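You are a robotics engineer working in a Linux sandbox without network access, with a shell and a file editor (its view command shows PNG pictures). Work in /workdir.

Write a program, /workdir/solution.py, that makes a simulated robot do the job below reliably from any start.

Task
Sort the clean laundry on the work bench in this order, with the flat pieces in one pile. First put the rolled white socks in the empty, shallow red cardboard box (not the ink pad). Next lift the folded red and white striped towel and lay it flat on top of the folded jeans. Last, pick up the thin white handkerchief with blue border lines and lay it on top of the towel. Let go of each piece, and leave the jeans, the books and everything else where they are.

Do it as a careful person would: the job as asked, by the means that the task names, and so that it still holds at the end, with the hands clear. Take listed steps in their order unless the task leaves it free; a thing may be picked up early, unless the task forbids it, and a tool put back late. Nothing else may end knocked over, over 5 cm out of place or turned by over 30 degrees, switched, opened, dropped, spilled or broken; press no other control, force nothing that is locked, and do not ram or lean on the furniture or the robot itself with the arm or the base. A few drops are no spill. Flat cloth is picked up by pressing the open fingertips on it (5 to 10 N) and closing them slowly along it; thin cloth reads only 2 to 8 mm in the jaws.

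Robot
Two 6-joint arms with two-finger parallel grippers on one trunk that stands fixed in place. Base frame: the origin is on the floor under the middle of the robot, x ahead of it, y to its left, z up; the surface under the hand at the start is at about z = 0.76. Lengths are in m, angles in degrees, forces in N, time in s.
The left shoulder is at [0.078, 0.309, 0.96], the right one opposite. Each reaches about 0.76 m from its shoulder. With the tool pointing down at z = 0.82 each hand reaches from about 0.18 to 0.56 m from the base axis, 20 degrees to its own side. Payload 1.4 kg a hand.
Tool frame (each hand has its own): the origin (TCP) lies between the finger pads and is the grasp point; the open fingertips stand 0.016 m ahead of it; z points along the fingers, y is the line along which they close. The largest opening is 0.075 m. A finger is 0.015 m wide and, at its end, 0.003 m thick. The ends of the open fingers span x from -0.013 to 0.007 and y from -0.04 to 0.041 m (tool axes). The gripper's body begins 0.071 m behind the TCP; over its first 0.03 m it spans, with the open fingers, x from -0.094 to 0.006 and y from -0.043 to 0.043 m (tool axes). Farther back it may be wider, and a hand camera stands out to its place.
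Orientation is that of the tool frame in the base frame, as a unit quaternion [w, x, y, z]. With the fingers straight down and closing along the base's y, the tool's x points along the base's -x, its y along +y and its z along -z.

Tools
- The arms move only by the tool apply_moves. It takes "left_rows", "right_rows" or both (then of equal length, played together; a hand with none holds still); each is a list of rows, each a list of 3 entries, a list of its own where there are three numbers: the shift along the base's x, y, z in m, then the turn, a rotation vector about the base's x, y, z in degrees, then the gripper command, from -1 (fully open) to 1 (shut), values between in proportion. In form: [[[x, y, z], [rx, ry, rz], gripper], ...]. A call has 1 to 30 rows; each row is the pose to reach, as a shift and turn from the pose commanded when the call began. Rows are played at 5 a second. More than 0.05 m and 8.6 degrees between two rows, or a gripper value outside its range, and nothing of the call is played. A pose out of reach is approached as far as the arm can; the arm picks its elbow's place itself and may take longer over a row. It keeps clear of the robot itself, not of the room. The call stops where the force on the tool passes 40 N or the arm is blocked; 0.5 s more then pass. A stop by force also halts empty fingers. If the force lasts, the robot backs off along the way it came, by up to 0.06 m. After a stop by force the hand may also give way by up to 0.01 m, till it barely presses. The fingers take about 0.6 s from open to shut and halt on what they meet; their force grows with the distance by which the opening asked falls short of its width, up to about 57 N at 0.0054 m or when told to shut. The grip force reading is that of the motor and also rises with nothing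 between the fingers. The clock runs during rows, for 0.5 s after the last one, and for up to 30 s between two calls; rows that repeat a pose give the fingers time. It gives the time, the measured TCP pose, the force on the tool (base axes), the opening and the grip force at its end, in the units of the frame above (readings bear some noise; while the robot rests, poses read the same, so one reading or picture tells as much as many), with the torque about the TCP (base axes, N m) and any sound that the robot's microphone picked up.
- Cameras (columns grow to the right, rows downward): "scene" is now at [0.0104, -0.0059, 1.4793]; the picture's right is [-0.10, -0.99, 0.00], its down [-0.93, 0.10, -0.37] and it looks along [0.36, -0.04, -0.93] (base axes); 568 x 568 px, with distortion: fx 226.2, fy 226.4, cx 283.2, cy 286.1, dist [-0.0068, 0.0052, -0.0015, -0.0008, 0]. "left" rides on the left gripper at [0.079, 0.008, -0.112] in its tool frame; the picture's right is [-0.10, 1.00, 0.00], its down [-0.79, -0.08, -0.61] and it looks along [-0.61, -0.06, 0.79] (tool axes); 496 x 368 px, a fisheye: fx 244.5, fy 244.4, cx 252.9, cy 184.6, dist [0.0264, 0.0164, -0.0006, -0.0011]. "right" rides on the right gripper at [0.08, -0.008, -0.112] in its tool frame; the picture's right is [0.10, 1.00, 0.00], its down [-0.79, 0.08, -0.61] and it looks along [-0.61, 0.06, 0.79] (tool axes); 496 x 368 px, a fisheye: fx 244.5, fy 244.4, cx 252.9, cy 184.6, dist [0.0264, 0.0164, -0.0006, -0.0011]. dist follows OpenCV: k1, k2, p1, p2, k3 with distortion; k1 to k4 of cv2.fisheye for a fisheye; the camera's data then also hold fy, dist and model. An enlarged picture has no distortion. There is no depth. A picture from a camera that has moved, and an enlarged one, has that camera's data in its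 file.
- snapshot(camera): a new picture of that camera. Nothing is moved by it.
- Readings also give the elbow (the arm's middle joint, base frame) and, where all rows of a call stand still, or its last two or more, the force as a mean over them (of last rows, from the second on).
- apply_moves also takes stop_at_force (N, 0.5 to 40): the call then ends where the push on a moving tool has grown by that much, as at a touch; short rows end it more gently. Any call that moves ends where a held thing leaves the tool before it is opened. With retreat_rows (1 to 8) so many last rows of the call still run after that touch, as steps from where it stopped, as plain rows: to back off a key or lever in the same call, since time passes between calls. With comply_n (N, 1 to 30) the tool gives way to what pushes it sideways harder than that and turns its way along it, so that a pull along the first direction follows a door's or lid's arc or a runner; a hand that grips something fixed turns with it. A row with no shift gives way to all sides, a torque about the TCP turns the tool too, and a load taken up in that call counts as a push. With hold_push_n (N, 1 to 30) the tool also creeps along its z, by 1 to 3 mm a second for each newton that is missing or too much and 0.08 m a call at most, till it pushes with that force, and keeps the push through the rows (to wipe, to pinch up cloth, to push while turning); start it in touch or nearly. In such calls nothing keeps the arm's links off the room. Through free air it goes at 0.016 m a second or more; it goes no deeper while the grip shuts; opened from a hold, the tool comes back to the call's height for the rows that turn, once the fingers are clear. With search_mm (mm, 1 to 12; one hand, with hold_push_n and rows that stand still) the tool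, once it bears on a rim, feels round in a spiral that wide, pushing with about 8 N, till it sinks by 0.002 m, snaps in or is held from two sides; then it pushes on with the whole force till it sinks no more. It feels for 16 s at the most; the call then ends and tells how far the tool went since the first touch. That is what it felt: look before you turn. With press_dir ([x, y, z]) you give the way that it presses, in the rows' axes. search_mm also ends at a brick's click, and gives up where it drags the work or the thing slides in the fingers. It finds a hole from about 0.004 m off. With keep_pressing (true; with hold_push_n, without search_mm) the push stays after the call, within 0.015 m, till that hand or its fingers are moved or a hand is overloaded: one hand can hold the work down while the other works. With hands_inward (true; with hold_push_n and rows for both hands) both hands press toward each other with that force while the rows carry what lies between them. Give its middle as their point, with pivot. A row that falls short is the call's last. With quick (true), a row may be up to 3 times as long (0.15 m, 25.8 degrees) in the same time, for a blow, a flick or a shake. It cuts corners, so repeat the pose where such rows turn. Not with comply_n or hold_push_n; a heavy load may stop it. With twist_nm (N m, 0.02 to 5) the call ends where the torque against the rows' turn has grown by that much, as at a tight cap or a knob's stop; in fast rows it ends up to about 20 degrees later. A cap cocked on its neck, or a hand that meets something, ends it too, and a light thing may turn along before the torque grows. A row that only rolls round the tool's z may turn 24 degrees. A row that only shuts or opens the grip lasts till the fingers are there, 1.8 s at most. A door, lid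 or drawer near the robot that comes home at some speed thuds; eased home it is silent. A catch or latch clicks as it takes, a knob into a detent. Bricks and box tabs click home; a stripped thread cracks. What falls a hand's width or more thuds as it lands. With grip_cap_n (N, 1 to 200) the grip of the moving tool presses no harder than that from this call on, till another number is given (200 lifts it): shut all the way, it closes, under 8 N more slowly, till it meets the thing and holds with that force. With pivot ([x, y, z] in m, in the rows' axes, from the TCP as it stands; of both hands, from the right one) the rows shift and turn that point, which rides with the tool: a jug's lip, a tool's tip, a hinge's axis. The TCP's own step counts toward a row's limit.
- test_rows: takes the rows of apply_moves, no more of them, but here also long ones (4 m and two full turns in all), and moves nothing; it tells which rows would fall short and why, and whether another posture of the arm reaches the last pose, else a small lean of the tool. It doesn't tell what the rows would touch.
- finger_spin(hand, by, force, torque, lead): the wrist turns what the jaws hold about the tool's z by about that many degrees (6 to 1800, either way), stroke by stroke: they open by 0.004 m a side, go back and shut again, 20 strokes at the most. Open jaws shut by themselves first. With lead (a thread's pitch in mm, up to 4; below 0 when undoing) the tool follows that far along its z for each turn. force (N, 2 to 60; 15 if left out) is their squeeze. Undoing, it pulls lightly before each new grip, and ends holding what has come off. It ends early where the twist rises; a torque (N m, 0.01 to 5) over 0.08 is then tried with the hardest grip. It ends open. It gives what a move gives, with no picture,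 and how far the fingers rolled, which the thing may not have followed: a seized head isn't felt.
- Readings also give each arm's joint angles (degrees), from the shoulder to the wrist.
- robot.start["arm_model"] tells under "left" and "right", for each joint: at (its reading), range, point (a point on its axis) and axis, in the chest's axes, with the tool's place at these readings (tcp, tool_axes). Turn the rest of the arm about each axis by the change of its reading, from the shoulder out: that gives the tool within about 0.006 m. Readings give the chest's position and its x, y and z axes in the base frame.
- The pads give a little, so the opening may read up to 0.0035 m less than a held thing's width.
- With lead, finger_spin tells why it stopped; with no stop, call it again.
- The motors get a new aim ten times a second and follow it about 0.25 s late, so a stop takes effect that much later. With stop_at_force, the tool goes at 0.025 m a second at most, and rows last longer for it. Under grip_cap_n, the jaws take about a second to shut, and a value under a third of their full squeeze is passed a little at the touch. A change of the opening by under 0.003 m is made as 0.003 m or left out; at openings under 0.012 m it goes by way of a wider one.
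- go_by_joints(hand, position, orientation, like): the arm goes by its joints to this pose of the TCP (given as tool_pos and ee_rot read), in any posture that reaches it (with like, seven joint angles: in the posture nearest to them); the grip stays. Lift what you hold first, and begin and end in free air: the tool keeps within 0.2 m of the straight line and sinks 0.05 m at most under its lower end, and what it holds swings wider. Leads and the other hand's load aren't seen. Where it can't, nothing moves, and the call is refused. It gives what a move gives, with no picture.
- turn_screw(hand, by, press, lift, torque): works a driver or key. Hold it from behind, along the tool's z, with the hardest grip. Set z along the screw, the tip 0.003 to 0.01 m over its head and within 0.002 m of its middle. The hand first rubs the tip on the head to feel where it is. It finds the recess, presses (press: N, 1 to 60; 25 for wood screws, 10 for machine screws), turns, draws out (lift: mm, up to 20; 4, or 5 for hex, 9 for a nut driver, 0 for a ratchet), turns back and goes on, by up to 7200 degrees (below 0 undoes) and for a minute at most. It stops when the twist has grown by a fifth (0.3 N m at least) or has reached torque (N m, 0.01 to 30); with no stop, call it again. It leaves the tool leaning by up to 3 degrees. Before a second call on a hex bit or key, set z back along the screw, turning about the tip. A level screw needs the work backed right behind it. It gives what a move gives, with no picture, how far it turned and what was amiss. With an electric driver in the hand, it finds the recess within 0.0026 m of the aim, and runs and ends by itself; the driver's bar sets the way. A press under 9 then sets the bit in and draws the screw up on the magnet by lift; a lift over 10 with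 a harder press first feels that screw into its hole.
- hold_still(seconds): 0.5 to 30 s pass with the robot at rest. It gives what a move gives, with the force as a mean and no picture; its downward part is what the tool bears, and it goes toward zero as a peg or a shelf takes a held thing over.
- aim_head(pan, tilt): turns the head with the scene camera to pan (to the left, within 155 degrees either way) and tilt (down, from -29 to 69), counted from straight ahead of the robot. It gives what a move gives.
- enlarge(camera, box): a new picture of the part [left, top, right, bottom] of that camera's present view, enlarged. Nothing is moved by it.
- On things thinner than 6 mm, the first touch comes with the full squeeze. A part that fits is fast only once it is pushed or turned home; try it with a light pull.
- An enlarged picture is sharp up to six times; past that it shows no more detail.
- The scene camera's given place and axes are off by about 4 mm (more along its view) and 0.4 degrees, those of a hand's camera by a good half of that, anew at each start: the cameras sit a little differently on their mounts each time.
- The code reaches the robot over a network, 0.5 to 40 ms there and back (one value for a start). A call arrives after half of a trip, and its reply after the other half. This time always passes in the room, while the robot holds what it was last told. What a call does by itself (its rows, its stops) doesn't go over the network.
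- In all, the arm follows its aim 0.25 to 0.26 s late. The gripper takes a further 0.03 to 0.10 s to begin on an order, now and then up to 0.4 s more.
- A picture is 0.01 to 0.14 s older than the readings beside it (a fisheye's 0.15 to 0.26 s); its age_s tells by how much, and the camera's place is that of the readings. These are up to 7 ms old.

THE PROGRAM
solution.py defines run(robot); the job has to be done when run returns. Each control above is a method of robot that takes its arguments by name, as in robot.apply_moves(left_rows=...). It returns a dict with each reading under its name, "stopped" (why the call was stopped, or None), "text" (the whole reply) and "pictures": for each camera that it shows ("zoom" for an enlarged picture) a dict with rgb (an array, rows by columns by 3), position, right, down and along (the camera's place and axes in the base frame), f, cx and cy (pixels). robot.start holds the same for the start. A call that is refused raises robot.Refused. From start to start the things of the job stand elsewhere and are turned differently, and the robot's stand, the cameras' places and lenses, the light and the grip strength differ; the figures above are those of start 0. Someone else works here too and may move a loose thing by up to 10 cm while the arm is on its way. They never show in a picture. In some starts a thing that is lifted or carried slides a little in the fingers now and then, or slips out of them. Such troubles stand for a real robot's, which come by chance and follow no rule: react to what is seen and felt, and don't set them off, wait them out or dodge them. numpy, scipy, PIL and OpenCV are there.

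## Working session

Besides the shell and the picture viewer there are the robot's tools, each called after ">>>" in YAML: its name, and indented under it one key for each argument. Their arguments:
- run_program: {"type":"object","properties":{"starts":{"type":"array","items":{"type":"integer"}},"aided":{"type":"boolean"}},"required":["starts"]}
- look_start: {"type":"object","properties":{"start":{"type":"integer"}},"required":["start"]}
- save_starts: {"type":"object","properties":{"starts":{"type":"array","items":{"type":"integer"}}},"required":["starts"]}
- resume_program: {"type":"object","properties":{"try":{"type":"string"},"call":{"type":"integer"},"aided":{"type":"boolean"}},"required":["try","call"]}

Start 0 reads:
clock: 0.0
left_tool_pos: [0.2799, 0.4369, 0.9836]
left_ee_rot: [0.001, -0.003, 1.0, 0.007]
left_ft_force: [0.1, -0.1, -0.5]
left_wrist_torque: [0.01, 0.0, 0.0]
left_grip_width: 0.0749
left_grip_force: 0.0
left_joint angles: [-27.1, 5.1, 0.0, 98.5, 76.0, 90.7, -26.8]
left_elbow: [0.099, 0.32, 1.223]
right_tool_pos: [0.3275, -0.2198, 0.9867]
right_ee_rot: [0.001, 0.001, 1.0, 0.004]
right_ft_force: [-0.4, 0.2, 0.1]
right_wrist_torque: [0.03, -0.01, 0.01]
right_grip_width: 0.0749
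right_grip_force: 0.1
right_joint angles: [14.2, 10.6, 0.0, 91.5, 77.7, 89.5, 14.3]
right_elbow: [0.1259, -0.2829, 1.2201]
chest position: [-0.0001, -0.0001, 0.9601]
chest axes: [[1.0, 0.0, 0.0], [0.0, 1.0, 0.0], [0.0, 0.0, 1.0]]
head pan, tilt: [-6.0, 68.5]
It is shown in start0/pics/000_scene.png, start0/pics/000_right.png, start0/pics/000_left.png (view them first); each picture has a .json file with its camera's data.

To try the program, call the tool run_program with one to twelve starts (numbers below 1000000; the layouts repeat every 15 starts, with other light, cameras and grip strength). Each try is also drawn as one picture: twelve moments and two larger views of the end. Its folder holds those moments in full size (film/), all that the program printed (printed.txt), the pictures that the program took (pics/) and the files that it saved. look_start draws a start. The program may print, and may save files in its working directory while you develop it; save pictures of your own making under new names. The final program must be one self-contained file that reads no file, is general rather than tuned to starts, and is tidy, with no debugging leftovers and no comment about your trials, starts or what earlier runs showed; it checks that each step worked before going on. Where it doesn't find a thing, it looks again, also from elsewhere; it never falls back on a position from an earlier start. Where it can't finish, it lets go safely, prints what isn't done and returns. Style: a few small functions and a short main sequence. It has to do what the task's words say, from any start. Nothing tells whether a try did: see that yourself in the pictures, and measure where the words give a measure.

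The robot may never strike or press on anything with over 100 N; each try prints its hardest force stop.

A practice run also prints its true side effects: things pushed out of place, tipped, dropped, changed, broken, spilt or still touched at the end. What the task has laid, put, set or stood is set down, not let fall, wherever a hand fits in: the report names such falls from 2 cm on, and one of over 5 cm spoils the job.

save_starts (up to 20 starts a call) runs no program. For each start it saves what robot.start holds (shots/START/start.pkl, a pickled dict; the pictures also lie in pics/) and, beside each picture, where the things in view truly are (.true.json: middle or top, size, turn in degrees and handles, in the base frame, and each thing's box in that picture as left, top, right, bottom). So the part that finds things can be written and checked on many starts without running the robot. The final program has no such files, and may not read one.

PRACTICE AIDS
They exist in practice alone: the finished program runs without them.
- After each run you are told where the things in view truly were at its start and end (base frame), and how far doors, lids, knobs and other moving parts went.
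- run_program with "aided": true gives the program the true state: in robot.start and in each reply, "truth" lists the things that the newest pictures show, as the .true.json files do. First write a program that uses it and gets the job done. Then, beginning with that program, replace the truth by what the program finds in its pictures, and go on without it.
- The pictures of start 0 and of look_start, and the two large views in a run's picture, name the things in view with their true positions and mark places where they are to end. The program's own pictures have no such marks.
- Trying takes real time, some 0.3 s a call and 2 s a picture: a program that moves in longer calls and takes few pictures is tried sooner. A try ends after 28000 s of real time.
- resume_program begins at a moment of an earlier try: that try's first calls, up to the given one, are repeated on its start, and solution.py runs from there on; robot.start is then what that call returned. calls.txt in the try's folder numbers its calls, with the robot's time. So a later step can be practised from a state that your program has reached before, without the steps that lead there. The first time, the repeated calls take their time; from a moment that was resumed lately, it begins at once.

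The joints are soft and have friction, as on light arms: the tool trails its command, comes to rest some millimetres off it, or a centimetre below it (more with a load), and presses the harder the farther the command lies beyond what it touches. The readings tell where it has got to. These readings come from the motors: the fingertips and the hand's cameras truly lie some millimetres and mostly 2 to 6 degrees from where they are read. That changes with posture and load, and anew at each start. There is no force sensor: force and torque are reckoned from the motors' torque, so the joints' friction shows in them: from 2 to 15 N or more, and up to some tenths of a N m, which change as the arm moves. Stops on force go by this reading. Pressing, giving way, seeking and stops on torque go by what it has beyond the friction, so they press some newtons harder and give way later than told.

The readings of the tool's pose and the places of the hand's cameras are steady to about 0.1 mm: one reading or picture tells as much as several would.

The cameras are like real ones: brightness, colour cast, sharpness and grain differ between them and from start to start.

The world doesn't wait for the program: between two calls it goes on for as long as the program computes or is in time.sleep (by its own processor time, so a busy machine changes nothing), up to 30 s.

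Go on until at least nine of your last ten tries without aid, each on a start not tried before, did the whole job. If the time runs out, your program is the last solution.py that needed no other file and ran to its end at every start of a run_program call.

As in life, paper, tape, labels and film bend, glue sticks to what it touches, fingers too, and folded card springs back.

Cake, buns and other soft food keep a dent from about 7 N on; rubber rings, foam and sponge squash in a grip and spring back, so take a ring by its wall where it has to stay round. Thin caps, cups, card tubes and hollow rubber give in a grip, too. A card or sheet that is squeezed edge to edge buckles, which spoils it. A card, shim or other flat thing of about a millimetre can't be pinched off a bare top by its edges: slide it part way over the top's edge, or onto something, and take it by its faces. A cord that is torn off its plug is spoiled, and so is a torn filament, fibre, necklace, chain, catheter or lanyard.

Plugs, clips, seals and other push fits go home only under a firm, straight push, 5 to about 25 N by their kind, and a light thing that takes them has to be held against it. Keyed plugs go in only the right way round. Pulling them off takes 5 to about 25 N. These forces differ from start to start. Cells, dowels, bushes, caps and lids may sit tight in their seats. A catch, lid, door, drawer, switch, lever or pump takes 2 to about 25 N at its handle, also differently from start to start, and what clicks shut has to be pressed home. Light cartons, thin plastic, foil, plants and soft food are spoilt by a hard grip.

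```bash
cd /workdir; ls -laR . | head -50; cat start0/pics/*.json; nproc; free -g; python3 -c "import sys; print(sys.version)"; pip list 2>/dev/null
```

```text
.:
total 16
drwxr-xr-x  4 agent agent 4096 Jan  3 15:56 .
drwxr-xr-x 22 root  root  4096 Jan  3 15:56 ..
drwxr-xr-x  2 agent agent 4096 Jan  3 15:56 pics
drwxr-xr-x  3 agent agent 4096 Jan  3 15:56 start0

./pics:
total 8
drwxr-xr-x 2 agent agent 4096 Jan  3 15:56 .
drwxr-xr-x 4 agent agent 4096 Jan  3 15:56 ..

./start0:
total 12
drwxr-xr-x 3 agent agent 4096 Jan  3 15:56 .
drwxr-xr-x 4 agent agent 4096 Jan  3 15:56 ..
drwxr-xr-x 2 agent agent 4096 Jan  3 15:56 pics

./start0/pics:
total 976
drwxr-xr-x 2 agent agent   4096 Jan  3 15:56 .
drwxr-xr-x 3 agent agent   4096 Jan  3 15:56 ..
-rw-r--r-- 1 agent agent    273 Jan  1  1970 000_left.json
-rw-r--r-- 1 agent agent 290105 Jan  1  1970 000_left.png
-rw-r--r-- 1 agent agent    276 Jan  1  1970 000_right.json
-rw-r--r-- 1 agent agent 268718 Jan  1  1970 000_right.png
-rw-r--r-- 1 agent agent    279 Jan  1  1970 000_scene.json
-rw-r--r-- 1 agent agent 416133 Jan  1  1970 000_scene.png
{"position": [0.2001, 0.4424, 1.0962], "right": [0.0932, 0.9955, 0.0141], "down": [0.7858, -0.0822, 0.613], "along": [0.6114, -0.0461, -0.79], "f": 244.5, "cx": 252.9, "cy": 184.6, "fy": 244.4, "dist": [0.0264, 0.0164, -0.0006, -0.0011], "model": "fisheye", "age_s": 0.235}{"position": [0.2484, -0.2286, 1.0996], "right": [-0.0955, 0.9954, 0.0093], "down": [0.7852, 0.0696, 0.6153], "along": [0.6118, 0.0661, -0.7882], "f": 244.5, "cx": 252.9, "cy": 184.6, "fy": 244.4, "dist": [0.0264, 0.0164, -0.0006, -0.0011], "model": "fisheye", "age_s": 0.201}{"position": [0.0104, -0.0059, 1.4793], "right": [-0.104, -0.9946, 0.0], "down": [-0.9254, 0.0968, -0.3664], "along": [0.3645, -0.0381, -0.9304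], "f": 226.2, "cx": 283.2, "cy": 286.1, "fy": 226.4, "dist": [-0.0068, 0.0052, -0.0015, -0.0008, 0], "model": "radial", "age_s": 0.025}2
               total        used        free      shared  buff/cache   available
Mem:               3           0           3           0           0           3
Swap:              0           0           0
3.13.15 (main, Aug  5 2026, 12:25:43) [GCC 15.3.0]
```

View /workdir/start0/pics/000_scene.png

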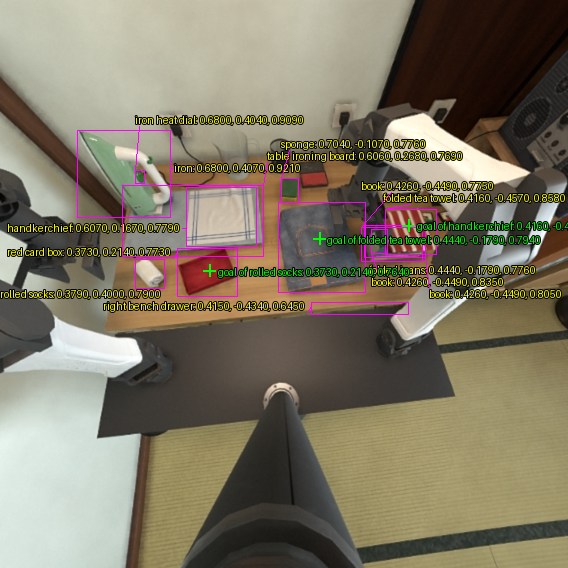

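View /workdir/start0/pics/000_right.png

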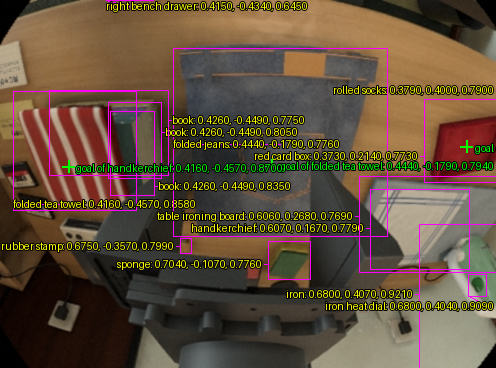

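View /workdir/start0/pics/000_left.png

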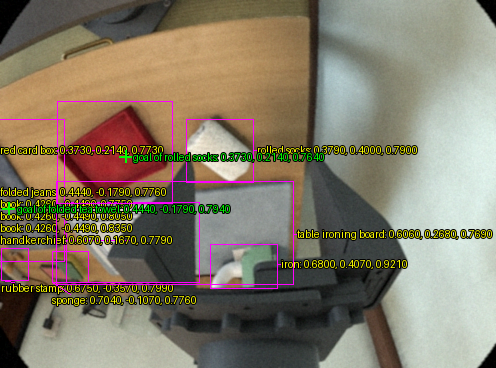

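>>> save_starts:
  starts: [0,1,2,3,4,5,6,7,8,9,10,11,12,13,14,15,16,17,18,19]

```text
shots/0: start.pkl, pics/000_scene.true.json, pics/000_right.true.json, pics/000_left.true.json
shots/1: start.pkl, pics/000_scene.true.json, pics/000_right.true.json, pics/000_left.true.json
shots/2: start.pkl, pics/000_scene.true.json, pics/000_right.true.json, pics/000_left.true.json
shots/3: start.pkl, pics/000_scene.true.json, pics/000_right.true.json, pics/000_left.true.json
shots/4: start.pkl, pics/000_scene.true.json, pics/000_right.true.json, pics/000_left.true.json
shots/5: start.pkl, pics/000_scene.true.json, pics/000_right.true.json, pics/000_left.true.json
shots/6: start.pkl, pics/000_scene.true.json, pics/000_right.true.json, pics/000_left.true.json
shots/7: start.pkl, pics/000_scene.true.json, pics/000_right.true.json, pics/000_left.true.json
shots/8: start.pkl, pics/000_scene.true.json, pics/000_right.true.json, pics/000_left.true.json
shots/9: start.pkl, pics/000_scene.true.json, pics/000_right.true.json, pics/000_left.true.json
shots/10: start.pkl, pics/000_scene.true.json, pics/000_right.true.json, pics/000_left.true.json
shots/11: start.pkl, pics/000_scene.true.json, pics/000_right.true.json, pics/000_left.true.json
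shots/12: start.pkl, pics/000_scene.true.json, pics/000_right.true.json, pics/000_left.true.json
shots/13: start.pkl, pics/000_scene.true.json, pics/000_right.true.json, pics/000_left.true.json
shots/14: start.pkl, pics/000_scene.true.json, pics/000_right.true.json, pics/000_left.true.json
shots/15: start.pkl, pics/000_scene.true.json, pics/000_right.true.json, pics/000_left.true.json
shots/16: start.pkl, pics/000_scene.true.json, pics/000_right.true.json, pics/000_left.true.json
shots/17: start.pkl, pics/000_scene.true.json, pics/000_right.true.json, pics/000_left.true.json
shots/18: start.pkl, pics/000_scene.true.json, pics/000_right.true.json, pics/000_left.true.json
shots/19: start.pkl, pics/000_scene.true.json, pics/000_right.true.json, pics/000_left.true.json
```

```bash
cd /workdir; ls -R shots/0; cat shots/0/pics/000_scene.true.json; python3 -c "
import pickle
s=pickle.load(open('shots/0/start.pkl','rb'))
for k,v in s.items():
    if k=='pictures':
        for c,p in v.items():
            print(c,{kk:(vv if kk!='rgb' else vv.shape) for kk,vv in p.items()})
    else: print(k,repr(v))
"; python3 -c "import cv2,scipy,numpy,PIL; print(cv2.__version__,scipy.__version__,numpy.__version__,PIL.__version__)"; python3 -c "import matplotlib"; python3 -c "import sklearn"
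```

```text
shots/0:
pics
start.pkl

shots/0/pics:
000_left.json
000_left.png
000_left.true.json
000_right.json
000_right.png
000_right.true.json
000_scene.json
000_scene.png
000_scene.true.json
{"time_s": 0.0, "things": [{"name": "rolled socks", "centre": [0.379, 0.4, 0.79], "size": [0.085, 0.07, 0.059], "yaw": -140.0, "tilt": 0, "foot_top_z": [0.76, 0.819], "box": [135, 259, 164, 288]}, {"name": "red box", "top": [0.373, 0.214, 0.764], "size": [0.106, 0.164], "yaw": -162.0}, {"name": "folded tea towel", "centre": [0.416, -0.457, 0.858], "size": [0.158, 0.164, 0.017], "yaw": -90.0, "tilt": 0, "foot_top_z": [0.85, 0.867], "box": [385, 209, 436, 254]}, {"name": "folded jeans", "centre": [0.444, -0.179, 0.776], "size": [0.281, 0.341, 0.031], "yaw": 95.0, "tilt": 0, "foot_top_z": [0.759, 0.792], "box": [278, 202, 365, 292]}, {"name": "handkerchief", "centre": [0.607, 0.167, 0.779], "corners": [[0.733, 0.049, 0.779], [0.73, 0.29, 0.781], [0.481, 0.291, 0.779], [0.485, 0.042, 0.78]], "top_z": 0.789, "own_corners": [[0.481, 0.291, 0.779], [0.485, 0.042, 0.78], [0.733, 0.049, 0.779], [0.73, 0.29, 0.781]], "lies_open": 1.0, "box": [186, 187, 256, 246]}, {"name": "book", "centre": [0.426, -0.449, 0.835], "size": [0.182, 0.128, 0.03], "yaw": -90.0, "tilt": 0, "foot_top_z": [0.82, 0.85], "box": [371, 229, 387, 253]}, {"name": "book", "centre": [0.426, -0.449, 0.805], "size": [0.182, 0.128, 0.03], "yaw": -90.0, "tilt": 0, "foot_top_z": [0.79, 0.82], "box": [364, 225, 425, 257]}, {"name": "book", "centre": [0.426, -0.449, 0.775], "size": [0.182, 0.128, 0.03], "yaw": -90.0, "tilt": 0, "foot_top_z": [0.76, 0.79], "box": [361, 227, 422, 261]}, {"name": "red card box", "centre": [0.373, 0.214, 0.773], "size": [0.112, 0.17, 0.026], "yaw": -162.0, "tilt": 0, "foot_top_z": [0.76, 0.786], "box":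 [177, 248, 237, 296]}, {"name": "iron", "centre": [0.68, 0.407, 0.921], "size": [0.286, 0.115, 0.151], "yaw": -98.0, "tilt": 90, "foot_top_z": [0.778, 1.064], "handles": [[0.68, 0.354, 0.914]], "box": [77, 130, 170, 217]}, {"name": "right bench drawer", "centre": [0.415, -0.434, 0.645], "handles": [[0.198, -0.435, 0.669]], "moves": "slides", "axis": [-1.0, -0.01, 0.0], "now": 0.0, "shut_open": [0.0, 0.32], "box": [311, 302, 408, 314]}, {"name": "iron heat dial", "centre": [0.68, 0.404, 0.909], "handles": [[0.68, 0.404, 0.909]], "moves": "turns", "axis": [-0.01, 1.0, 0.0], "pivot": [0.68, 0.409, 0.909], "now": 0.0, "shut_open": [0.0, 270.0], "box": [135, 170, 144, 183]}, {"name": "rubber stamp", "centre": [0.675, -0.357, 0.799], "size": [0.062, 0.032, 0.078], "yaw": -90.0, "tilt": 0, "foot_top_z": [0.76, 0.838], "handles": [[0.675, -0.357, 0.821]]}, {"name": "table ironing board", "centre": [0.606, 0.268, 0.769], "size": [0.5, 0.28, 0.018], "yaw": -90.0, "tilt": 0, "foot_top_z": [0.76, 0.778], "box": [122, 185, 263, 256]}, {"name": "sponge", "centre": [0.704, -0.107, 0.776], "corners": [[0.753, -0.085, 0.763], [0.664, -0.07, 0.763], [0.654, -0.129, 0.777], [0.743, -0.144, 0.789]], "top_z": 0.792, "box": [281, 178, 298, 202]}]}stopped None
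text 'clock: 0.0\nleft_tool_pos: [0.2799, 0.4369, 0.9836]\nleft_ee_rot: [0.001, -0.003, 1.0, 0.007]\nleft_ft_force: [0.1, -0.1, -0.5]\nleft_wrist_torque: [0.01, 0.0, 0.0]\nleft_grip_width: 0.0749\nleft_grip_force: 0.0\nleft_joint angles: [-27.1, 5.1, 0.0, 98.5, 76.0, 90.7, -26.8]\nleft_elbow: [0.099, 0.32, 1.223]\nright_tool_pos: [0.3275, -0.2198, 0.9867]\nright_ee_rot: [0.001, 0.001, 1.0, 0.004]\nright_ft_force: [-0.4, 0.2, 0.1]\nright_wrist_torque: [0.03, -0.01, 0.01]\nright_grip_width: 0.0749\nright_grip_force: 0.1\nright_joint angles: [14.2, 10.6, 0.0, 91.5, 77.7, 89.5, 14.3]\nright_elbow: [0.1259, -0.2829, 1.2201]\nchest position: [-0.0001, -0.0001, 0.9601]\nchest axes: [[1.0, 0.0, 0.0], [0.0, 1.0, 0.0], [0.0, 0.0, 1.0]]\nhead pan, tilt: [-6.0, 68.5]'
clock 0.0
left_tool_pos [0.2799, 0.4369, 0.9836]
left_ee_rot [0.001, -0.003, 1.0, 0.007]
left_ft_force [0.1, -0.1, -0.5]
left_wrist_torque [0.01, 0.0, 0.0]
left_grip_width 0.0749
left_grip_force 0.0
left_joint angles [-27.1, 5.1, 0.0, 98.5, 76.0, 90.7, -26.8]
left_elbow [0.099, 0.32, 1.223]
right_tool_pos [0.3275, -0.2198, 0.9867]
right_ee_rot [0.001, 0.001, 1.0, 0.004]
right_ft_force [-0.4, 0.2, 0.1]
right_wrist_torque [0.03, -0.01, 0.01]
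right_grip_width 0.0749
right_grip_force 0.1
right_joint angles [14.2, 10.6, 0.0, 91.5, 77.7, 89.5, 14.3]
right_elbow [0.1259, -0.2829, 1.2201]
chest position [-0.0001, -0.0001, 0.9601]
chest axes [[1.0, 0.0, 0.0], [0.0, 1.0, 0.0], [0.0, 0.0, 1.0]]
head pan, tilt [-6.0, 68.5]
scene {'position': array([ 0.0104, -0.0059,  1.4793]), 'right': array([-0.104 , -0.9946,  0.    ]), 'down': array([-0.9254,  0.0968, -0.3664]), 'along': array([ 0.3645, -0.0381, -0.9304]), 'f': 226.2, 'cx': 283.2, 'cy': 286.1, 'fy': 226.4, 'dist': array([-0.0068,  0.0052, -0.0015, -0.0008,  0.    ]), 'model': 'radial', 'age_s': 0.025, 'rgb': (568, 568, 3)}
right {'position': array([ 0.2484, -0.2286,  1.0996]), 'right': array([-0.0955,  0.9954,  0.0093]), 'down': array([0.7852, 0.0696, 0.6153]), 'along': array([ 0.6118,  0.0661, -0.7882]), 'f': 244.5, 'cx': 252.9, 'cy': 184.6, 'fy': 244.4, 'dist': array([ 0.0264,  0.0164, -0.0006, -0.0011]), 'model': 'fisheye', 'age_s': 0.201, 'rgb': (368, 496, 3)}
left {'position': array([0.2001, 0.4424, 1.0962]), 'right': array([0.0932, 0.9955, 0.0141]), 'down': array([ 0.7858, -0.0822,  0.613 ]), 'along': array([ 0.6114, -0.0461, -0.79  ]), 'f': 244.5, 'cx': 252.9, 'cy': 184.6, 'fy': 244.4, 'dist': array([ 0.0264,  0.0164, -0.0006, -0.0011]), 'model': 'fisheye', 'age_s': 0.235, 'rgb': (368, 496, 3)}
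arm_model {'left': {'at': [-27.12, 5.08, 0.0, 98.45, 76.04, 90.65, -26.84], 'range': [[-148.0, 173.0], [-88.0, 118.0], [0.0, 0.0], [2.0, 175.0], [-88.0, 88.0], [2.0, 178.0], [-118.0, 118.0]], 'point': [[0.06, 0.3, -0.0409], [0.0778, 0.3091, 0.0], [0.0778, 0.3091, 0.0], [0.0986, 0.3197, 0.263], [0.3231, 0.4347, 0.264], [0.3588, 0.453, 0.1903], [0.3236, 0.4355, 0.1547]], 'axis': [[0.0, 0.0, -1.0], [-0.4558, 0.8901, 0.0], [0.0, 0.0, 0.0], [-0.4558, 0.8901, 0.0], [-0.4558, 0.8901, 0.0], [0.8901, 0.4558, 0.0074], [-0.0014, -0.0135, 0.9999]], 'slides': [False, False, False, False, False, False, False], 'tcp': [0.2798, 0.437, 0.0236], 'tool_axes': [[-1.0, -0.0049, -0.0015], [-0.0049, 0.9999, 0.0135], [0.0014, 0.0135, -0.9999]]}, 'right': {'at': [14.18, 10.56, 0.0, 91.5, 77.69, 89.53, 14.26], 'range': [[-148.0, 173.0], [-88.0, 118.0], [0.0, 0.0], [2.0, 175.0], [-88.0, 88.0], [2.0, 178.0], [-118.0, 118.0]], 'point': [[0.06, -0.3, -0.0409], [0.0794, -0.2951, 0.0], [0.0794, -0.2951, 0.0], [0.1263, -0.2832, 0.2595], [0.3707, -0.2215, 0.267], [0.4093, -0.2117, 0.1932], [0.3711, -0.2211, 0.1577]], 'axis': [[0.0, 0.0, 1.0], [-0.245, 0.9695, 0.0], [0.0, 0.0, 0.0], [-0.245, 0.9695, 0.0], [-0.245, 0.9695, 0.0], [-0.9695, -0.245, -0.0044], [0.0023, 0.009, -1.0]], 'slides': [False, False, False, False, False, False, False], 'tcp': [0.3274, -0.2198, 0.0266], 'tool_axes': [[-1.0, 0.0014, -0.0023], [0.0014, 1.0, 0.009], [0.0023, 0.009, -1.0]]}}
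4.12.0 1.16.1 2.3.5 12.3.0Traceback (most recent call last):
  File "<string>", line 1, in <module>
    import matplotlib
ModuleNotFoundError: No module named 'matplotlib'
Traceback (most recent call last):
  File "<string>", line 1, in <module>
    import sklearn
ModuleNotFoundError: No module named 'sklearn'
```

```bash
cd /workdir; mkdir -p dev; cat > dev/mont.py <<'E'
import pickle, numpy as np, cv2, json, sys
def load(i): return pickle.load(open(f'/workdir/shots/{i}/start.pkl','rb'))
for g in range(4):
    ims=[]
    for i in range(g*4,g*4+4):
        im=load(i)['pictures']['scene']['rgb'][60:360,40:540]
        im=cv2.resize(im,None,fx=2,fy=2,interpolation=cv2.INTER_CUBIC)
        cv2.putText(im,str(i),(10,30),0,1,(255,255,0),2)
        ims.append(im)
    m=np.vstack([np.hstack(ims[:2]),np.hstack(ims[2:])])
    cv2.imwrite(f'/workdir/dev/m{g}.png',m[...,::-1])
for i in range(20):
    s=load(i)
    print('---',i,s['left_tool_pos'],s['right_tool_pos'],s['text'].split('\n')[-1], s['pictures']['scene']['position'])
    T={}
    for c in ['scene','left','right']:
        for t in json.load(open(f'/workdir/shots/{i}/pics/000_{c}.true.json'))['things']:
            T[(t['name'],tuple(t.get('centre',t.get('top',[]))))]=t
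    if i<16:
      for (n,c),t in T.items():
        if 'drawer' in n or 'dial' in n: continue
        print('   ',n,c,t.get('size'),t.get('yaw'),t.get('foot_top_z'), t.get('corners','') if n=='handkerchief' else '', t.get('top_z',''))
E
python3 dev/mont.py
```

```text
--- 0 [0.2799, 0.4369, 0.9836] [0.3275, -0.2198, 0.9867] head pan, tilt: [-6.0, 68.5] [ 0.0104 -0.0059  1.4793]
    rolled socks (0.379, 0.4, 0.79) [0.085, 0.07, 0.059] -140.0 [0.76, 0.819]  
    red box (0.373, 0.214, 0.764) [0.106, 0.164] -162.0 None  
    folded tea towel (0.416, -0.457, 0.858) [0.158, 0.164, 0.017] -90.0 [0.85, 0.867]  
    folded jeans (0.444, -0.179, 0.776) [0.281, 0.341, 0.031] 95.0 [0.759, 0.792]  
    handkerchief (0.607, 0.167, 0.779) None None None [[0.733, 0.049, 0.779], [0.73, 0.29, 0.781], [0.481, 0.291, 0.779], [0.485, 0.042, 0.78]] 0.789
    book (0.426, -0.449, 0.835) [0.182, 0.128, 0.03] -90.0 [0.82, 0.85]  
    book (0.426, -0.449, 0.805) [0.182, 0.128, 0.03] -90.0 [0.79, 0.82]  
    book (0.426, -0.449, 0.775) [0.182, 0.128, 0.03] -90.0 [0.76, 0.79]  
    red card box (0.373, 0.214, 0.773) [0.112, 0.17, 0.026] -162.0 [0.76, 0.786]  
    iron (0.68, 0.407, 0.921) [0.286, 0.115, 0.151] -98.0 [0.778, 1.064]  
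    rubber stamp (0.675, -0.357, 0.799) [0.062, 0.032, 0.078] -90.0 [0.76, 0.838]  
    table ironing board (0.606, 0.268, 0.769) [0.5, 0.28, 0.018] -90.0 [0.76, 0.778]  
    sponge (0.704, -0.107, 0.776) None None None  0.792
--- 1 [0.2707, 0.1972, 1.0261] [0.2682, -0.0521, 0.9867] head pan, tilt: [9.0, 68.2] [0.0104 0.0089 1.4796]
    rolled socks (0.288, 0.479, 0.79) [0.085, 0.07, 0.059] 70.0 [0.76, 0.819]  
    red box (0.278, 0.299, 0.764) [0.106, 0.164] 99.0 None  
    folded tea towel (0.449, -0.309, 0.858) [0.158, 0.164, 0.017] -87.0 [0.85, 0.867]  
    folded jeans (0.47, 0.002, 0.776) [0.281, 0.341, 0.031] -87.0 [0.759, 0.792]  
    handkerchief (0.606, 0.325, 0.779) None None None [[0.739, 0.214, 0.779], [0.723, 0.455, 0.781], [0.474, 0.442, 0.779], [0.491, 0.194, 0.78]] 0.789
    red card box (0.278, 0.299, 0.773) [0.112, 0.17, 0.026] 99.0 [0.76, 0.786]  
    book (0.458, -0.299, 0.835) [0.182, 0.128, 0.03] -87.0 [0.82, 0.85]  
    book (0.458, -0.299, 0.805) [0.182, 0.128, 0.03] -87.0 [0.79, 0.82]  
    book (0.458, -0.299, 0.775) [0.182, 0.128, 0.03] -87.0 [0.76, 0.79]  
--- 2 [0.3171, 0.1088, 0.9868] [0.2927, -0.1603, 1.031] head pan, tilt: [-13.4, 61.5] [ 0.0177 -0.0152  1.4867]
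    rolled socks (0.428, 0.284, 0.79) [0.085, 0.07, 0.059] -115.0 [0.76, 0.819]  
    red box (0.414, 0.122, 0.764) [0.106, 0.164] -7.0 None  
    folded tea towel (0.494, -0.467, 0.858) [0.158, 0.164, 0.017] -91.0 [0.85, 0.867]  
    folded jeans (0.533, -0.17, 0.776) [0.281, 0.341, 0.031] -96.0 [0.759, 0.792]  
    handkerchief (0.705, 0.15, 0.779) None None None [[0.828, 0.028, 0.779], [0.832, 0.27, 0.781], [0.583, 0.278, 0.779], [0.58, 0.029, 0.78]] 0.789
    red card box (0.414, 0.122, 0.773) [0.112, 0.17, 0.026] -7.0 [0.76, 0.786]  
    book (0.505, -0.459, 0.835) [0.182, 0.128, 0.03] -91.0 [0.82, 0.85]  
    book (0.505, -0.459, 0.805) [0.182, 0.128, 0.03] -91.0 [0.79, 0.82]  
    book (0.505, -0.459, 0.775) [0.182, 0.128, 0.03] -91.0 [0.76, 0.79]  
--- 3 [0.3168, 0.2363, 1.0278] [0.27, -0.0314, 0.9869] head pan, tilt: [7.6, 56.9] [0.0241 0.0093 1.4922]
    rolled socks (0.24, 0.423, 0.79) [0.085, 0.07, 0.059] 92.0 [0.76, 0.819]  
    red box (0.367, 0.279, 0.764) [0.106, 0.164] 5.0 None  
    folded tea towel (0.402, -0.286, 0.858) [0.158, 0.164, 0.017] -89.0 [0.85, 0.867]  
    folded jeans (0.36, -0.016, 0.776) [0.281, 0.341, 0.031] -84.0 [0.759, 0.792]  
    handkerchief (0.588, 0.34, 0.779) None None None [[0.715, 0.223, 0.779], [0.71, 0.464, 0.781], [0.461, 0.462, 0.779], [0.467, 0.214, 0.78]] 0.789
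    red card box (0.367, 0.279, 0.773) [0.112, 0.17, 0.026] 5.0 [0.76, 0.786]  
    book (0.412, -0.277, 0.835) [0.182, 0.128, 0.03] -89.0 [0.82, 0.85]  
    book (0.412, -0.277, 0.805) [0.182, 0.128, 0.03] -89.0 [0.79, 0.82]  
    book (0.412, -0.277, 0.775) [0.182, 0.128, 0.03] -89.0 [0.76, 0.79]  
    table ironing board (0.586, 0.441, 0.769) [0.5, 0.28, 0.018] -89.0 [0.76, 0.778]  
--- 4 [0.2622, 0.4591, 0.9843] [0.2556, -0.0914, 1.0096] head pan, tilt: [-2.2, 67.5] [ 0.012  -0.0023  1.4802]
    rolled socks (0.382, 0.45, 0.79) [0.085, 0.07, 0.059] 91.0 [0.76, 0.819]  
    red box (0.301, 0.178, 0.764) [0.106, 0.164] 63.0 None  
    folded tea towel (0.366, -0.39, 0.858) [0.158, 0.164, 0.017] -95.0 [0.85, 0.867]  
    folded jeans (0.432, -0.086, 0.776) [0.281, 0.341, 0.031] -95.0 [0.759, 0.792]  
    handkerchief (0.613, 0.214, 0.779) None None None [[0.728, 0.085, 0.779], [0.747, 0.326, 0.781], [0.499, 0.349, 0.779], [0.481, 0.101, 0.78]] 0.789
    book (0.377, -0.382, 0.835) [0.182, 0.128, 0.03] -95.0 [0.82, 0.85]  
    red card box (0.301, 0.178, 0.773) [0.112, 0.17, 0.026] 63.0 [0.76, 0.786]  
    book (0.377, -0.382, 0.805) [0.182, 0.128, 0.03] -95.0 [0.79, 0.82]  
    book (0.377, -0.382, 0.775) [0.182, 0.128, 0.03] -95.0 [0.76, 0.79]  
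    table ironing board (0.622, 0.314, 0.769) [0.5, 0.28, 0.018] -95.0 [0.76, 0.778]  
--- 5 [0.2896, 0.1668, 1.0295] [0.2674, -0.0566, 0.9867] head pan, tilt: [10.5, 60.1] [0.02   0.0122 1.4883]
    rolled socks (0.298, 0.478, 0.79) [0.085, 0.07, 0.059] 61.0 [0.76, 0.819]  
    red box (0.346, 0.26, 0.764) [0.106, 0.164] 2.0 None  
    folded tea towel (0.424, -0.3, 0.858) [0.158, 0.164, 0.017] -86.0 [0.85, 0.867]  
    folded jeans (0.398, -0.029, 0.776) [0.281, 0.341, 0.031] -88.0 [0.759, 0.792]  
    handkerchief (0.572, 0.336, 0.779) None None None [[0.706, 0.227, 0.779], [0.686, 0.468, 0.781], [0.438, 0.451, 0.779], [0.459, 0.203, 0.78]] 0.789
    red card box (0.346, 0.26, 0.773) [0.112, 0.17, 0.026] 2.0 [0.76, 0.786]  
    book (0.434, -0.29, 0.835) [0.182, 0.128, 0.03] -86.0 [0.82, 0.85]  
    book (0.434, -0.29, 0.805) [0.182, 0.128, 0.03] -86.0 [0.79, 0.82]  
    book (0.434, -0.29, 0.775) [0.182, 0.128, 0.03] -86.0 [0.76, 0.79]  
--- 6 [0.2652, 0.069, 1.013] [0.2901, -0.1639, 1.0091] head pan, tilt: [-8.7, 65.0] [ 0.0146 -0.0092  1.4828]
    rolled socks (0.38, 0.308, 0.79) [0.085, 0.07, 0.059] 157.0 [0.76, 0.819]  
    red box (0.385, 0.149, 0.764) [0.106, 0.164] -92.0 None  
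    folded tea towel (0.414, -0.401, 0.858) [0.158, 0.164, 0.017] -92.0 [0.85, 0.867]  
    folded jeans (0.375, -0.136, 0.776) [0.281, 0.341, 0.031] -96.0 [0.759, 0.792]  
    handkerchief (0.633, 0.214, 0.779) None None None [[0.754, 0.09, 0.779], [0.762, 0.332, 0.781], [0.513, 0.343, 0.779], [0.506, 0.095, 0.78]] 0.789
    red card box (0.385, 0.149, 0.773) [0.112, 0.17, 0.026] -92.0 [0.76, 0.786]  
    book (0.424, -0.393, 0.835) [0.182, 0.128, 0.03] -92.0 [0.82, 0.85]  
    book (0.424, -0.393, 0.805) [0.182, 0.128, 0.03] -92.0 [0.79, 0.82]  
    book (0.424, -0.393, 0.775) [0.182, 0.128, 0.03] -92.0 [0.76, 0.79]  
--- 7 [0.302, 0.1367, 0.9857] [0.3098, -0.1344, 0.9901] head pan, tilt: [-0.1, 65.2] [ 1.4900e-02 -1.0000e-04  1.4826e+00]
    rolled socks (0.319, 0.375, 0.79) [0.085, 0.07, 0.059] 75.0 [0.76, 0.819]  
    red box (0.365, 0.226, 0.764) [0.106, 0.164] -178.0 None  
    folded tea towel (0.438, -0.336, 0.858) [0.158, 0.164, 0.017] -88.0 [0.85, 0.867]  
    folded jeans (0.447, -0.058, 0.776) [0.281, 0.341, 0.031] -87.0 [0.759, 0.792]  
    handkerchief (0.607, 0.294, 0.779) None None None [[0.737, 0.18, 0.779], [0.726, 0.422, 0.781], [0.477, 0.413, 0.779], [0.49, 0.165, 0.78]] 0.789
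    red card box (0.365, 0.226, 0.773) [0.112, 0.17, 0.026] -178.0 [0.76, 0.786]  
    book (0.447, -0.327, 0.835) [0.182, 0.128, 0.03] -88.0 [0.82, 0.85]  
    book (0.447, -0.327, 0.805) [0.182, 0.128, 0.03] -88.0 [0.79, 0.82]  
    book (0.447, -0.327, 0.775) [0.182, 0.128, 0.03] -88.0 [0.76, 0.79]  
    rubber stamp (0.693, -0.227, 0.799) [0.062, 0.032, 0.078] -88.0 [0.76, 0.838]  
--- 8 [0.2581, 0.0903, 1.0292] [0.3007, -0.1425, 0.9864] head pan, tilt: [-6.5, 68.1] [ 0.0108 -0.0065  1.4796]
    rolled socks (0.307, 0.33, 0.79) [0.085, 0.07, 0.059] -13.0 [0.76, 0.819]  
    red box (0.279, 0.196, 0.764) [0.106, 0.164] -101.0 None  
    folded tea towel (0.386, -0.39, 0.858) [0.158, 0.164, 0.017] -90.0 [0.85, 0.867]  
    folded jeans (0.416, -0.101, 0.776) [0.281, 0.341, 0.031] 86.0 [0.759, 0.792]  
    handkerchief (0.585, 0.231, 0.779) None None None [[0.71, 0.111, 0.779], [0.71, 0.353, 0.781], [0.461, 0.356, 0.779], [0.462, 0.108, 0.78]] 0.789
    red card box (0.279, 0.196, 0.773) [0.112, 0.17, 0.026] -101.0 [0.76, 0.786]  
    book (0.396, -0.382, 0.835) [0.182, 0.128, 0.03] -90.0 [0.82, 0.85]  
    book (0.396, -0.382, 0.805) [0.182, 0.128, 0.03] -90.0 [0.79, 0.82]  
    book (0.396, -0.382, 0.775) [0.182, 0.128, 0.03] -90.0 [0.76, 0.79]  
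    rubber stamp (0.647, -0.293, 0.799) [0.062, 0.032, 0.078] -90.0 [0.76, 0.838]  
    sponge (0.678, -0.044, 0.776) None None None  0.792
--- 9 [0.3049, 0.3894, 0.9885] [0.3009, -0.3094, 0.9859] head pan, tilt: [-17.4, 57.5] [ 0.0209 -0.0209  1.4915]
    rolled socks (0.4, 0.228, 0.79) [0.085, 0.07, 0.059] 64.0 [0.76, 0.819]  
    red box (0.313, 0.054, 0.764) [0.106, 0.164] 94.0 None  
    folded tea towel (0.39, -0.519, 0.858) [0.158, 0.164, 0.017] -96.0 [0.85, 0.867]  
    folded jeans (0.461, -0.216, 0.776) [0.281, 0.341, 0.031] -96.0 [0.759, 0.792]  
    handkerchief (0.647, 0.082, 0.779) None None None [[0.76, -0.049, 0.779], [0.782, 0.191, 0.781], [0.535, 0.218, 0.779], [0.512, -0.03, 0.78]] 0.789
    book (0.401, -0.511, 0.835) [0.182, 0.128, 0.03] -96.0 [0.82, 0.85]  
    book (0.401, -0.511, 0.805) [0.182, 0.128, 0.03] -96.0 [0.79, 0.82]  
    book (0.401, -0.511, 0.775) [0.182, 0.128, 0.03] -96.0 [0.76, 0.79]  
    red card box (0.313, 0.054, 0.773) [0.112, 0.17, 0.026] 94.0 [0.76, 0.786]  
    rubber stamp (0.659, -0.447, 0.799) [0.062, 0.032, 0.078] -96.0 [0.76, 0.838]  
--- 10 [0.2326, 0.1422, 1.0344] [0.2687, -0.0539, 0.9861] head pan, tilt: [7.8, 66.5] [0.0128 0.008  1.4813]
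    rolled socks (0.325, 0.47, 0.79) [0.085, 0.07, 0.059] -49.0 [0.76, 0.819]  
    red box (0.333, 0.279, 0.764) [0.106, 0.164] 93.0 None  
    folded tea towel (0.435, -0.309, 0.858) [0.158, 0.164, 0.017] -89.0 [0.85, 0.867]  
    folded jeans (0.457, -0.002, 0.776) [0.281, 0.341, 0.031] 90.0 [0.759, 0.792]  
    handkerchief (0.619, 0.317, 0.779) None None None [[0.746, 0.201, 0.779], [0.741, 0.442, 0.781], [0.491, 0.44, 0.779], [0.499, 0.191, 0.78]] 0.789
    red card box (0.333, 0.279, 0.773) [0.112, 0.17, 0.026] 93.0 [0.76, 0.786]  
    book (0.444, -0.3, 0.835) [0.182, 0.128, 0.03] -89.0 [0.82, 0.85]  
    book (0.444, -0.3, 0.805) [0.182, 0.128, 0.03] -89.0 [0.79, 0.82]  
    book (0.444, -0.3, 0.775) [0.182, 0.128, 0.03] -89.0 [0.76, 0.79]  
--- 11 [0.2635, 0.0758, 0.9865] [0.3142, -0.2374, 1.0149] head pan, tilt: [-12.1, 52.3] [ 0.0278 -0.0158  1.498 ]
    rolled socks (0.396, 0.263, 0.79) [0.085, 0.07, 0.059] -132.0 [0.76, 0.819]  
    red box (0.397, 0.12, 0.764) [0.106, 0.164] -98.0 None  
    folded tea towel (0.413, -0.429, 0.858) [0.158, 0.164, 0.017] -95.0 [0.85, 0.867]  
    folded jeans (0.481, -0.125, 0.776) [0.281, 0.341, 0.031] -95.0 [0.759, 0.792]  
    handkerchief (0.663, 0.174, 0.779) None None None [[0.778, 0.045, 0.779], [0.798, 0.285, 0.781], [0.55, 0.309, 0.779], [0.53, 0.062, 0.78]] 0.789
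    red card box (0.397, 0.12, 0.773) [0.112, 0.17, 0.026] -98.0 [0.76, 0.786]  
    book (0.424, -0.421, 0.835) [0.182, 0.128, 0.03] -95.0 [0.82, 0.85]  
    book (0.424, -0.421, 0.805) [0.182, 0.128, 0.03] -95.0 [0.79, 0.82]  
    book (0.424, -0.421, 0.775) [0.182, 0.128, 0.03] -95.0 [0.76, 0.79]  
    rubber stamp (0.681, -0.353, 0.799) [0.062, 0.032, 0.078] -95.0 [0.76, 0.838]  
--- 12 [0.3372, 0.2037, 0.9868] [0.2593, -0.0836, 0.9865] head pan, tilt: [0.5, 62.5] [1.8400e-02 5.0000e-04 1.4856e+00]
    rolled socks (0.333, 0.416, 0.79) [0.085, 0.07, 0.059] 129.0 [0.76, 0.819]  
    red box (0.29, 0.216, 0.764) [0.106, 0.164] -77.0 None  
    folded tea towel (0.38, -0.333, 0.858) [0.158, 0.164, 0.017] -89.0 [0.85, 0.867]  
    folded jeans (0.416, -0.024, 0.776) [0.281, 0.341, 0.031] -89.0 [0.759, 0.792]  
    handkerchief (0.568, 0.292, 0.779) None None None [[0.695, 0.175, 0.779], [0.69, 0.416, 0.781], [0.441, 0.415, 0.779], [0.447, 0.167, 0.78]] 0.789
    red card box (0.29, 0.216, 0.773) [0.112, 0.17, 0.026] -77.0 [0.76, 0.786]  
    book (0.389, -0.324, 0.835) [0.182, 0.128, 0.03] -89.0 [0.82, 0.85]  
    book (0.389, -0.324, 0.805) [0.182, 0.128, 0.03] -89.0 [0.79, 0.82]  
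    book (0.389, -0.324, 0.775) [0.182, 0.128, 0.03] -89.0 [0.76, 0.79]  
    table ironing board (0.566, 0.393, 0.769) [0.5, 0.28, 0.018] -89.0 [0.76, 0.778]  
    sponge (0.666, 0.019, 0.776) None None None  0.792
--- 13 [0.2647, 0.0704, 0.9868] [0.2763, -0.1871, 1.016] head pan, tilt: [-9.9, 67.5] [ 0.0111 -0.01    1.4802]
    rolled socks (0.329, 0.309, 0.79) [0.085, 0.07, 0.059] -138.0 [0.76, 0.819]  
    red box (0.333, 0.138, 0.764) [0.106, 0.164] -101.0 None  
    folded tea towel (0.362, -0.402, 0.858) [0.158, 0.164, 0.017] -95.0 [0.85, 0.867]  
    folded jeans (0.399, -0.102, 0.776) [0.281, 0.341, 0.031] -92.0 [0.759, 0.792]  
    handkerchief (0.612, 0.201, 0.779) None None None [[0.727, 0.071, 0.779], [0.747, 0.311, 0.781], [0.499, 0.336, 0.779], [0.48, 0.088, 0.78]] 0.789
    red card box (0.333, 0.138, 0.773) [0.112, 0.17, 0.026] -101.0 [0.76, 0.786]  
    book (0.373, -0.395, 0.835) [0.182, 0.128, 0.03] -95.0 [0.82, 0.85]  
    book (0.373, -0.395, 0.805) [0.182, 0.128, 0.03] -95.0 [0.79, 0.82]  
    book (0.373, -0.395, 0.775) [0.182, 0.128, 0.03] -95.0 [0.76, 0.79]  
    rubber stamp (0.63, -0.327, 0.799) [0.062, 0.032, 0.078] -95.0 [0.76, 0.838]  
--- 14 [0.2676, 0.4549, 1.0197] [0.3002, -0.1431, 1.0086] head pan, tilt: [-2.6, 65.9] [ 0.0141 -0.0026  1.4819]
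    rolled socks (0.444, 0.427, 0.79) [0.085, 0.07, 0.059] -163.0 [0.76, 0.819]  
    red box (0.337, 0.19, 0.764) [0.106, 0.164] 134.0 None  
    folded tea towel (0.422, -0.402, 0.858) [0.158, 0.164, 0.017] -92.0 [0.85, 0.867]  
    folded jeans (0.379, -0.117, 0.776) [0.281, 0.341, 0.031] -91.0 [0.759, 0.792]  
    handkerchief (0.642, 0.213, 0.779) None None None [[0.763, 0.089, 0.779], [0.771, 0.331, 0.781], [0.522, 0.342, 0.779], [0.515, 0.094, 0.78]] 0.789
    book (0.433, -0.393, 0.835) [0.182, 0.128, 0.03] -92.0 [0.82, 0.85]  
    book (0.433, -0.393, 0.805) [0.182, 0.128, 0.03] -92.0 [0.79, 0.82]  
    book (0.433, -0.393, 0.775) [0.182, 0.128, 0.03] -92.0 [0.76, 0.79]  
    red card box (0.337, 0.19, 0.773) [0.112, 0.17, 0.026] 134.0 [0.76, 0.786]  
--- 15 [0.28, 0.4375, 0.9838] [0.302, -0.1394, 0.9866] head pan, tilt: [-6.8, 54.8] [ 0.0265 -0.0086  1.4948]
    rolled socks (0.379, 0.4, 0.79) [0.085, 0.07, 0.059] -140.0 [0.76, 0.819]  
    red box (0.373, 0.214, 0.764) [0.106, 0.164] -162.0 None  
    folded tea towel (0.416, -0.457, 0.858) [0.158, 0.164, 0.017] -90.0 [0.85, 0.867]  
    folded jeans (0.444, -0.179, 0.776) [0.281, 0.341, 0.031] 95.0 [0.759, 0.792]  
    handkerchief (0.607, 0.167, 0.779) None None None [[0.733, 0.049, 0.779], [0.73, 0.29, 0.781], [0.481, 0.291, 0.779], [0.485, 0.042, 0.78]] 0.789
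    red card box (0.373, 0.214, 0.773) [0.112, 0.17, 0.026] -162.0 [0.76, 0.786]  
    book (0.426, -0.448, 0.835) [0.182, 0.128, 0.03] -90.0 [0.82, 0.85]  
    book (0.426, -0.448, 0.805) [0.182, 0.128, 0.03] -90.0 [0.79, 0.82]  
    book (0.426, -0.448, 0.775) [0.182, 0.128, 0.03] -90.0 [0.76, 0.79]  
    iron (0.68, 0.408, 0.921) [0.286, 0.115, 0.151] -98.0 [0.778, 1.064]  
    table ironing board (0.606, 0.268, 0.769) [0.5, 0.28, 0.018] -90.0 [0.76, 0.778]  
--- 16 [0.3173, 0.2347, 0.9861] [0.2684, -0.0426, 0.987] head pan, tilt: [9.5, 56.7] [0.0241 0.0117 1.4924]
--- 17 [0.2619, 0.0733, 1.0214] [0.2943, -0.1571, 0.9867] head pan, tilt: [-8.9, 53.1] [ 0.0279 -0.0115  1.4971]
--- 18 [0.3217, 0.2288, 0.9862] [0.2675, -0.0668, 0.9907] head pan, tilt: [6.9, 65.7] [0.0139 0.0072 1.4821]
--- 19 [0.263, 0.4603, 1.0285] [0.3082, -0.124, 0.9865] head pan, tilt: [-1.1, 68.8] [ 1.0300e-02 -1.2000e-03  1.4791e+00]
```

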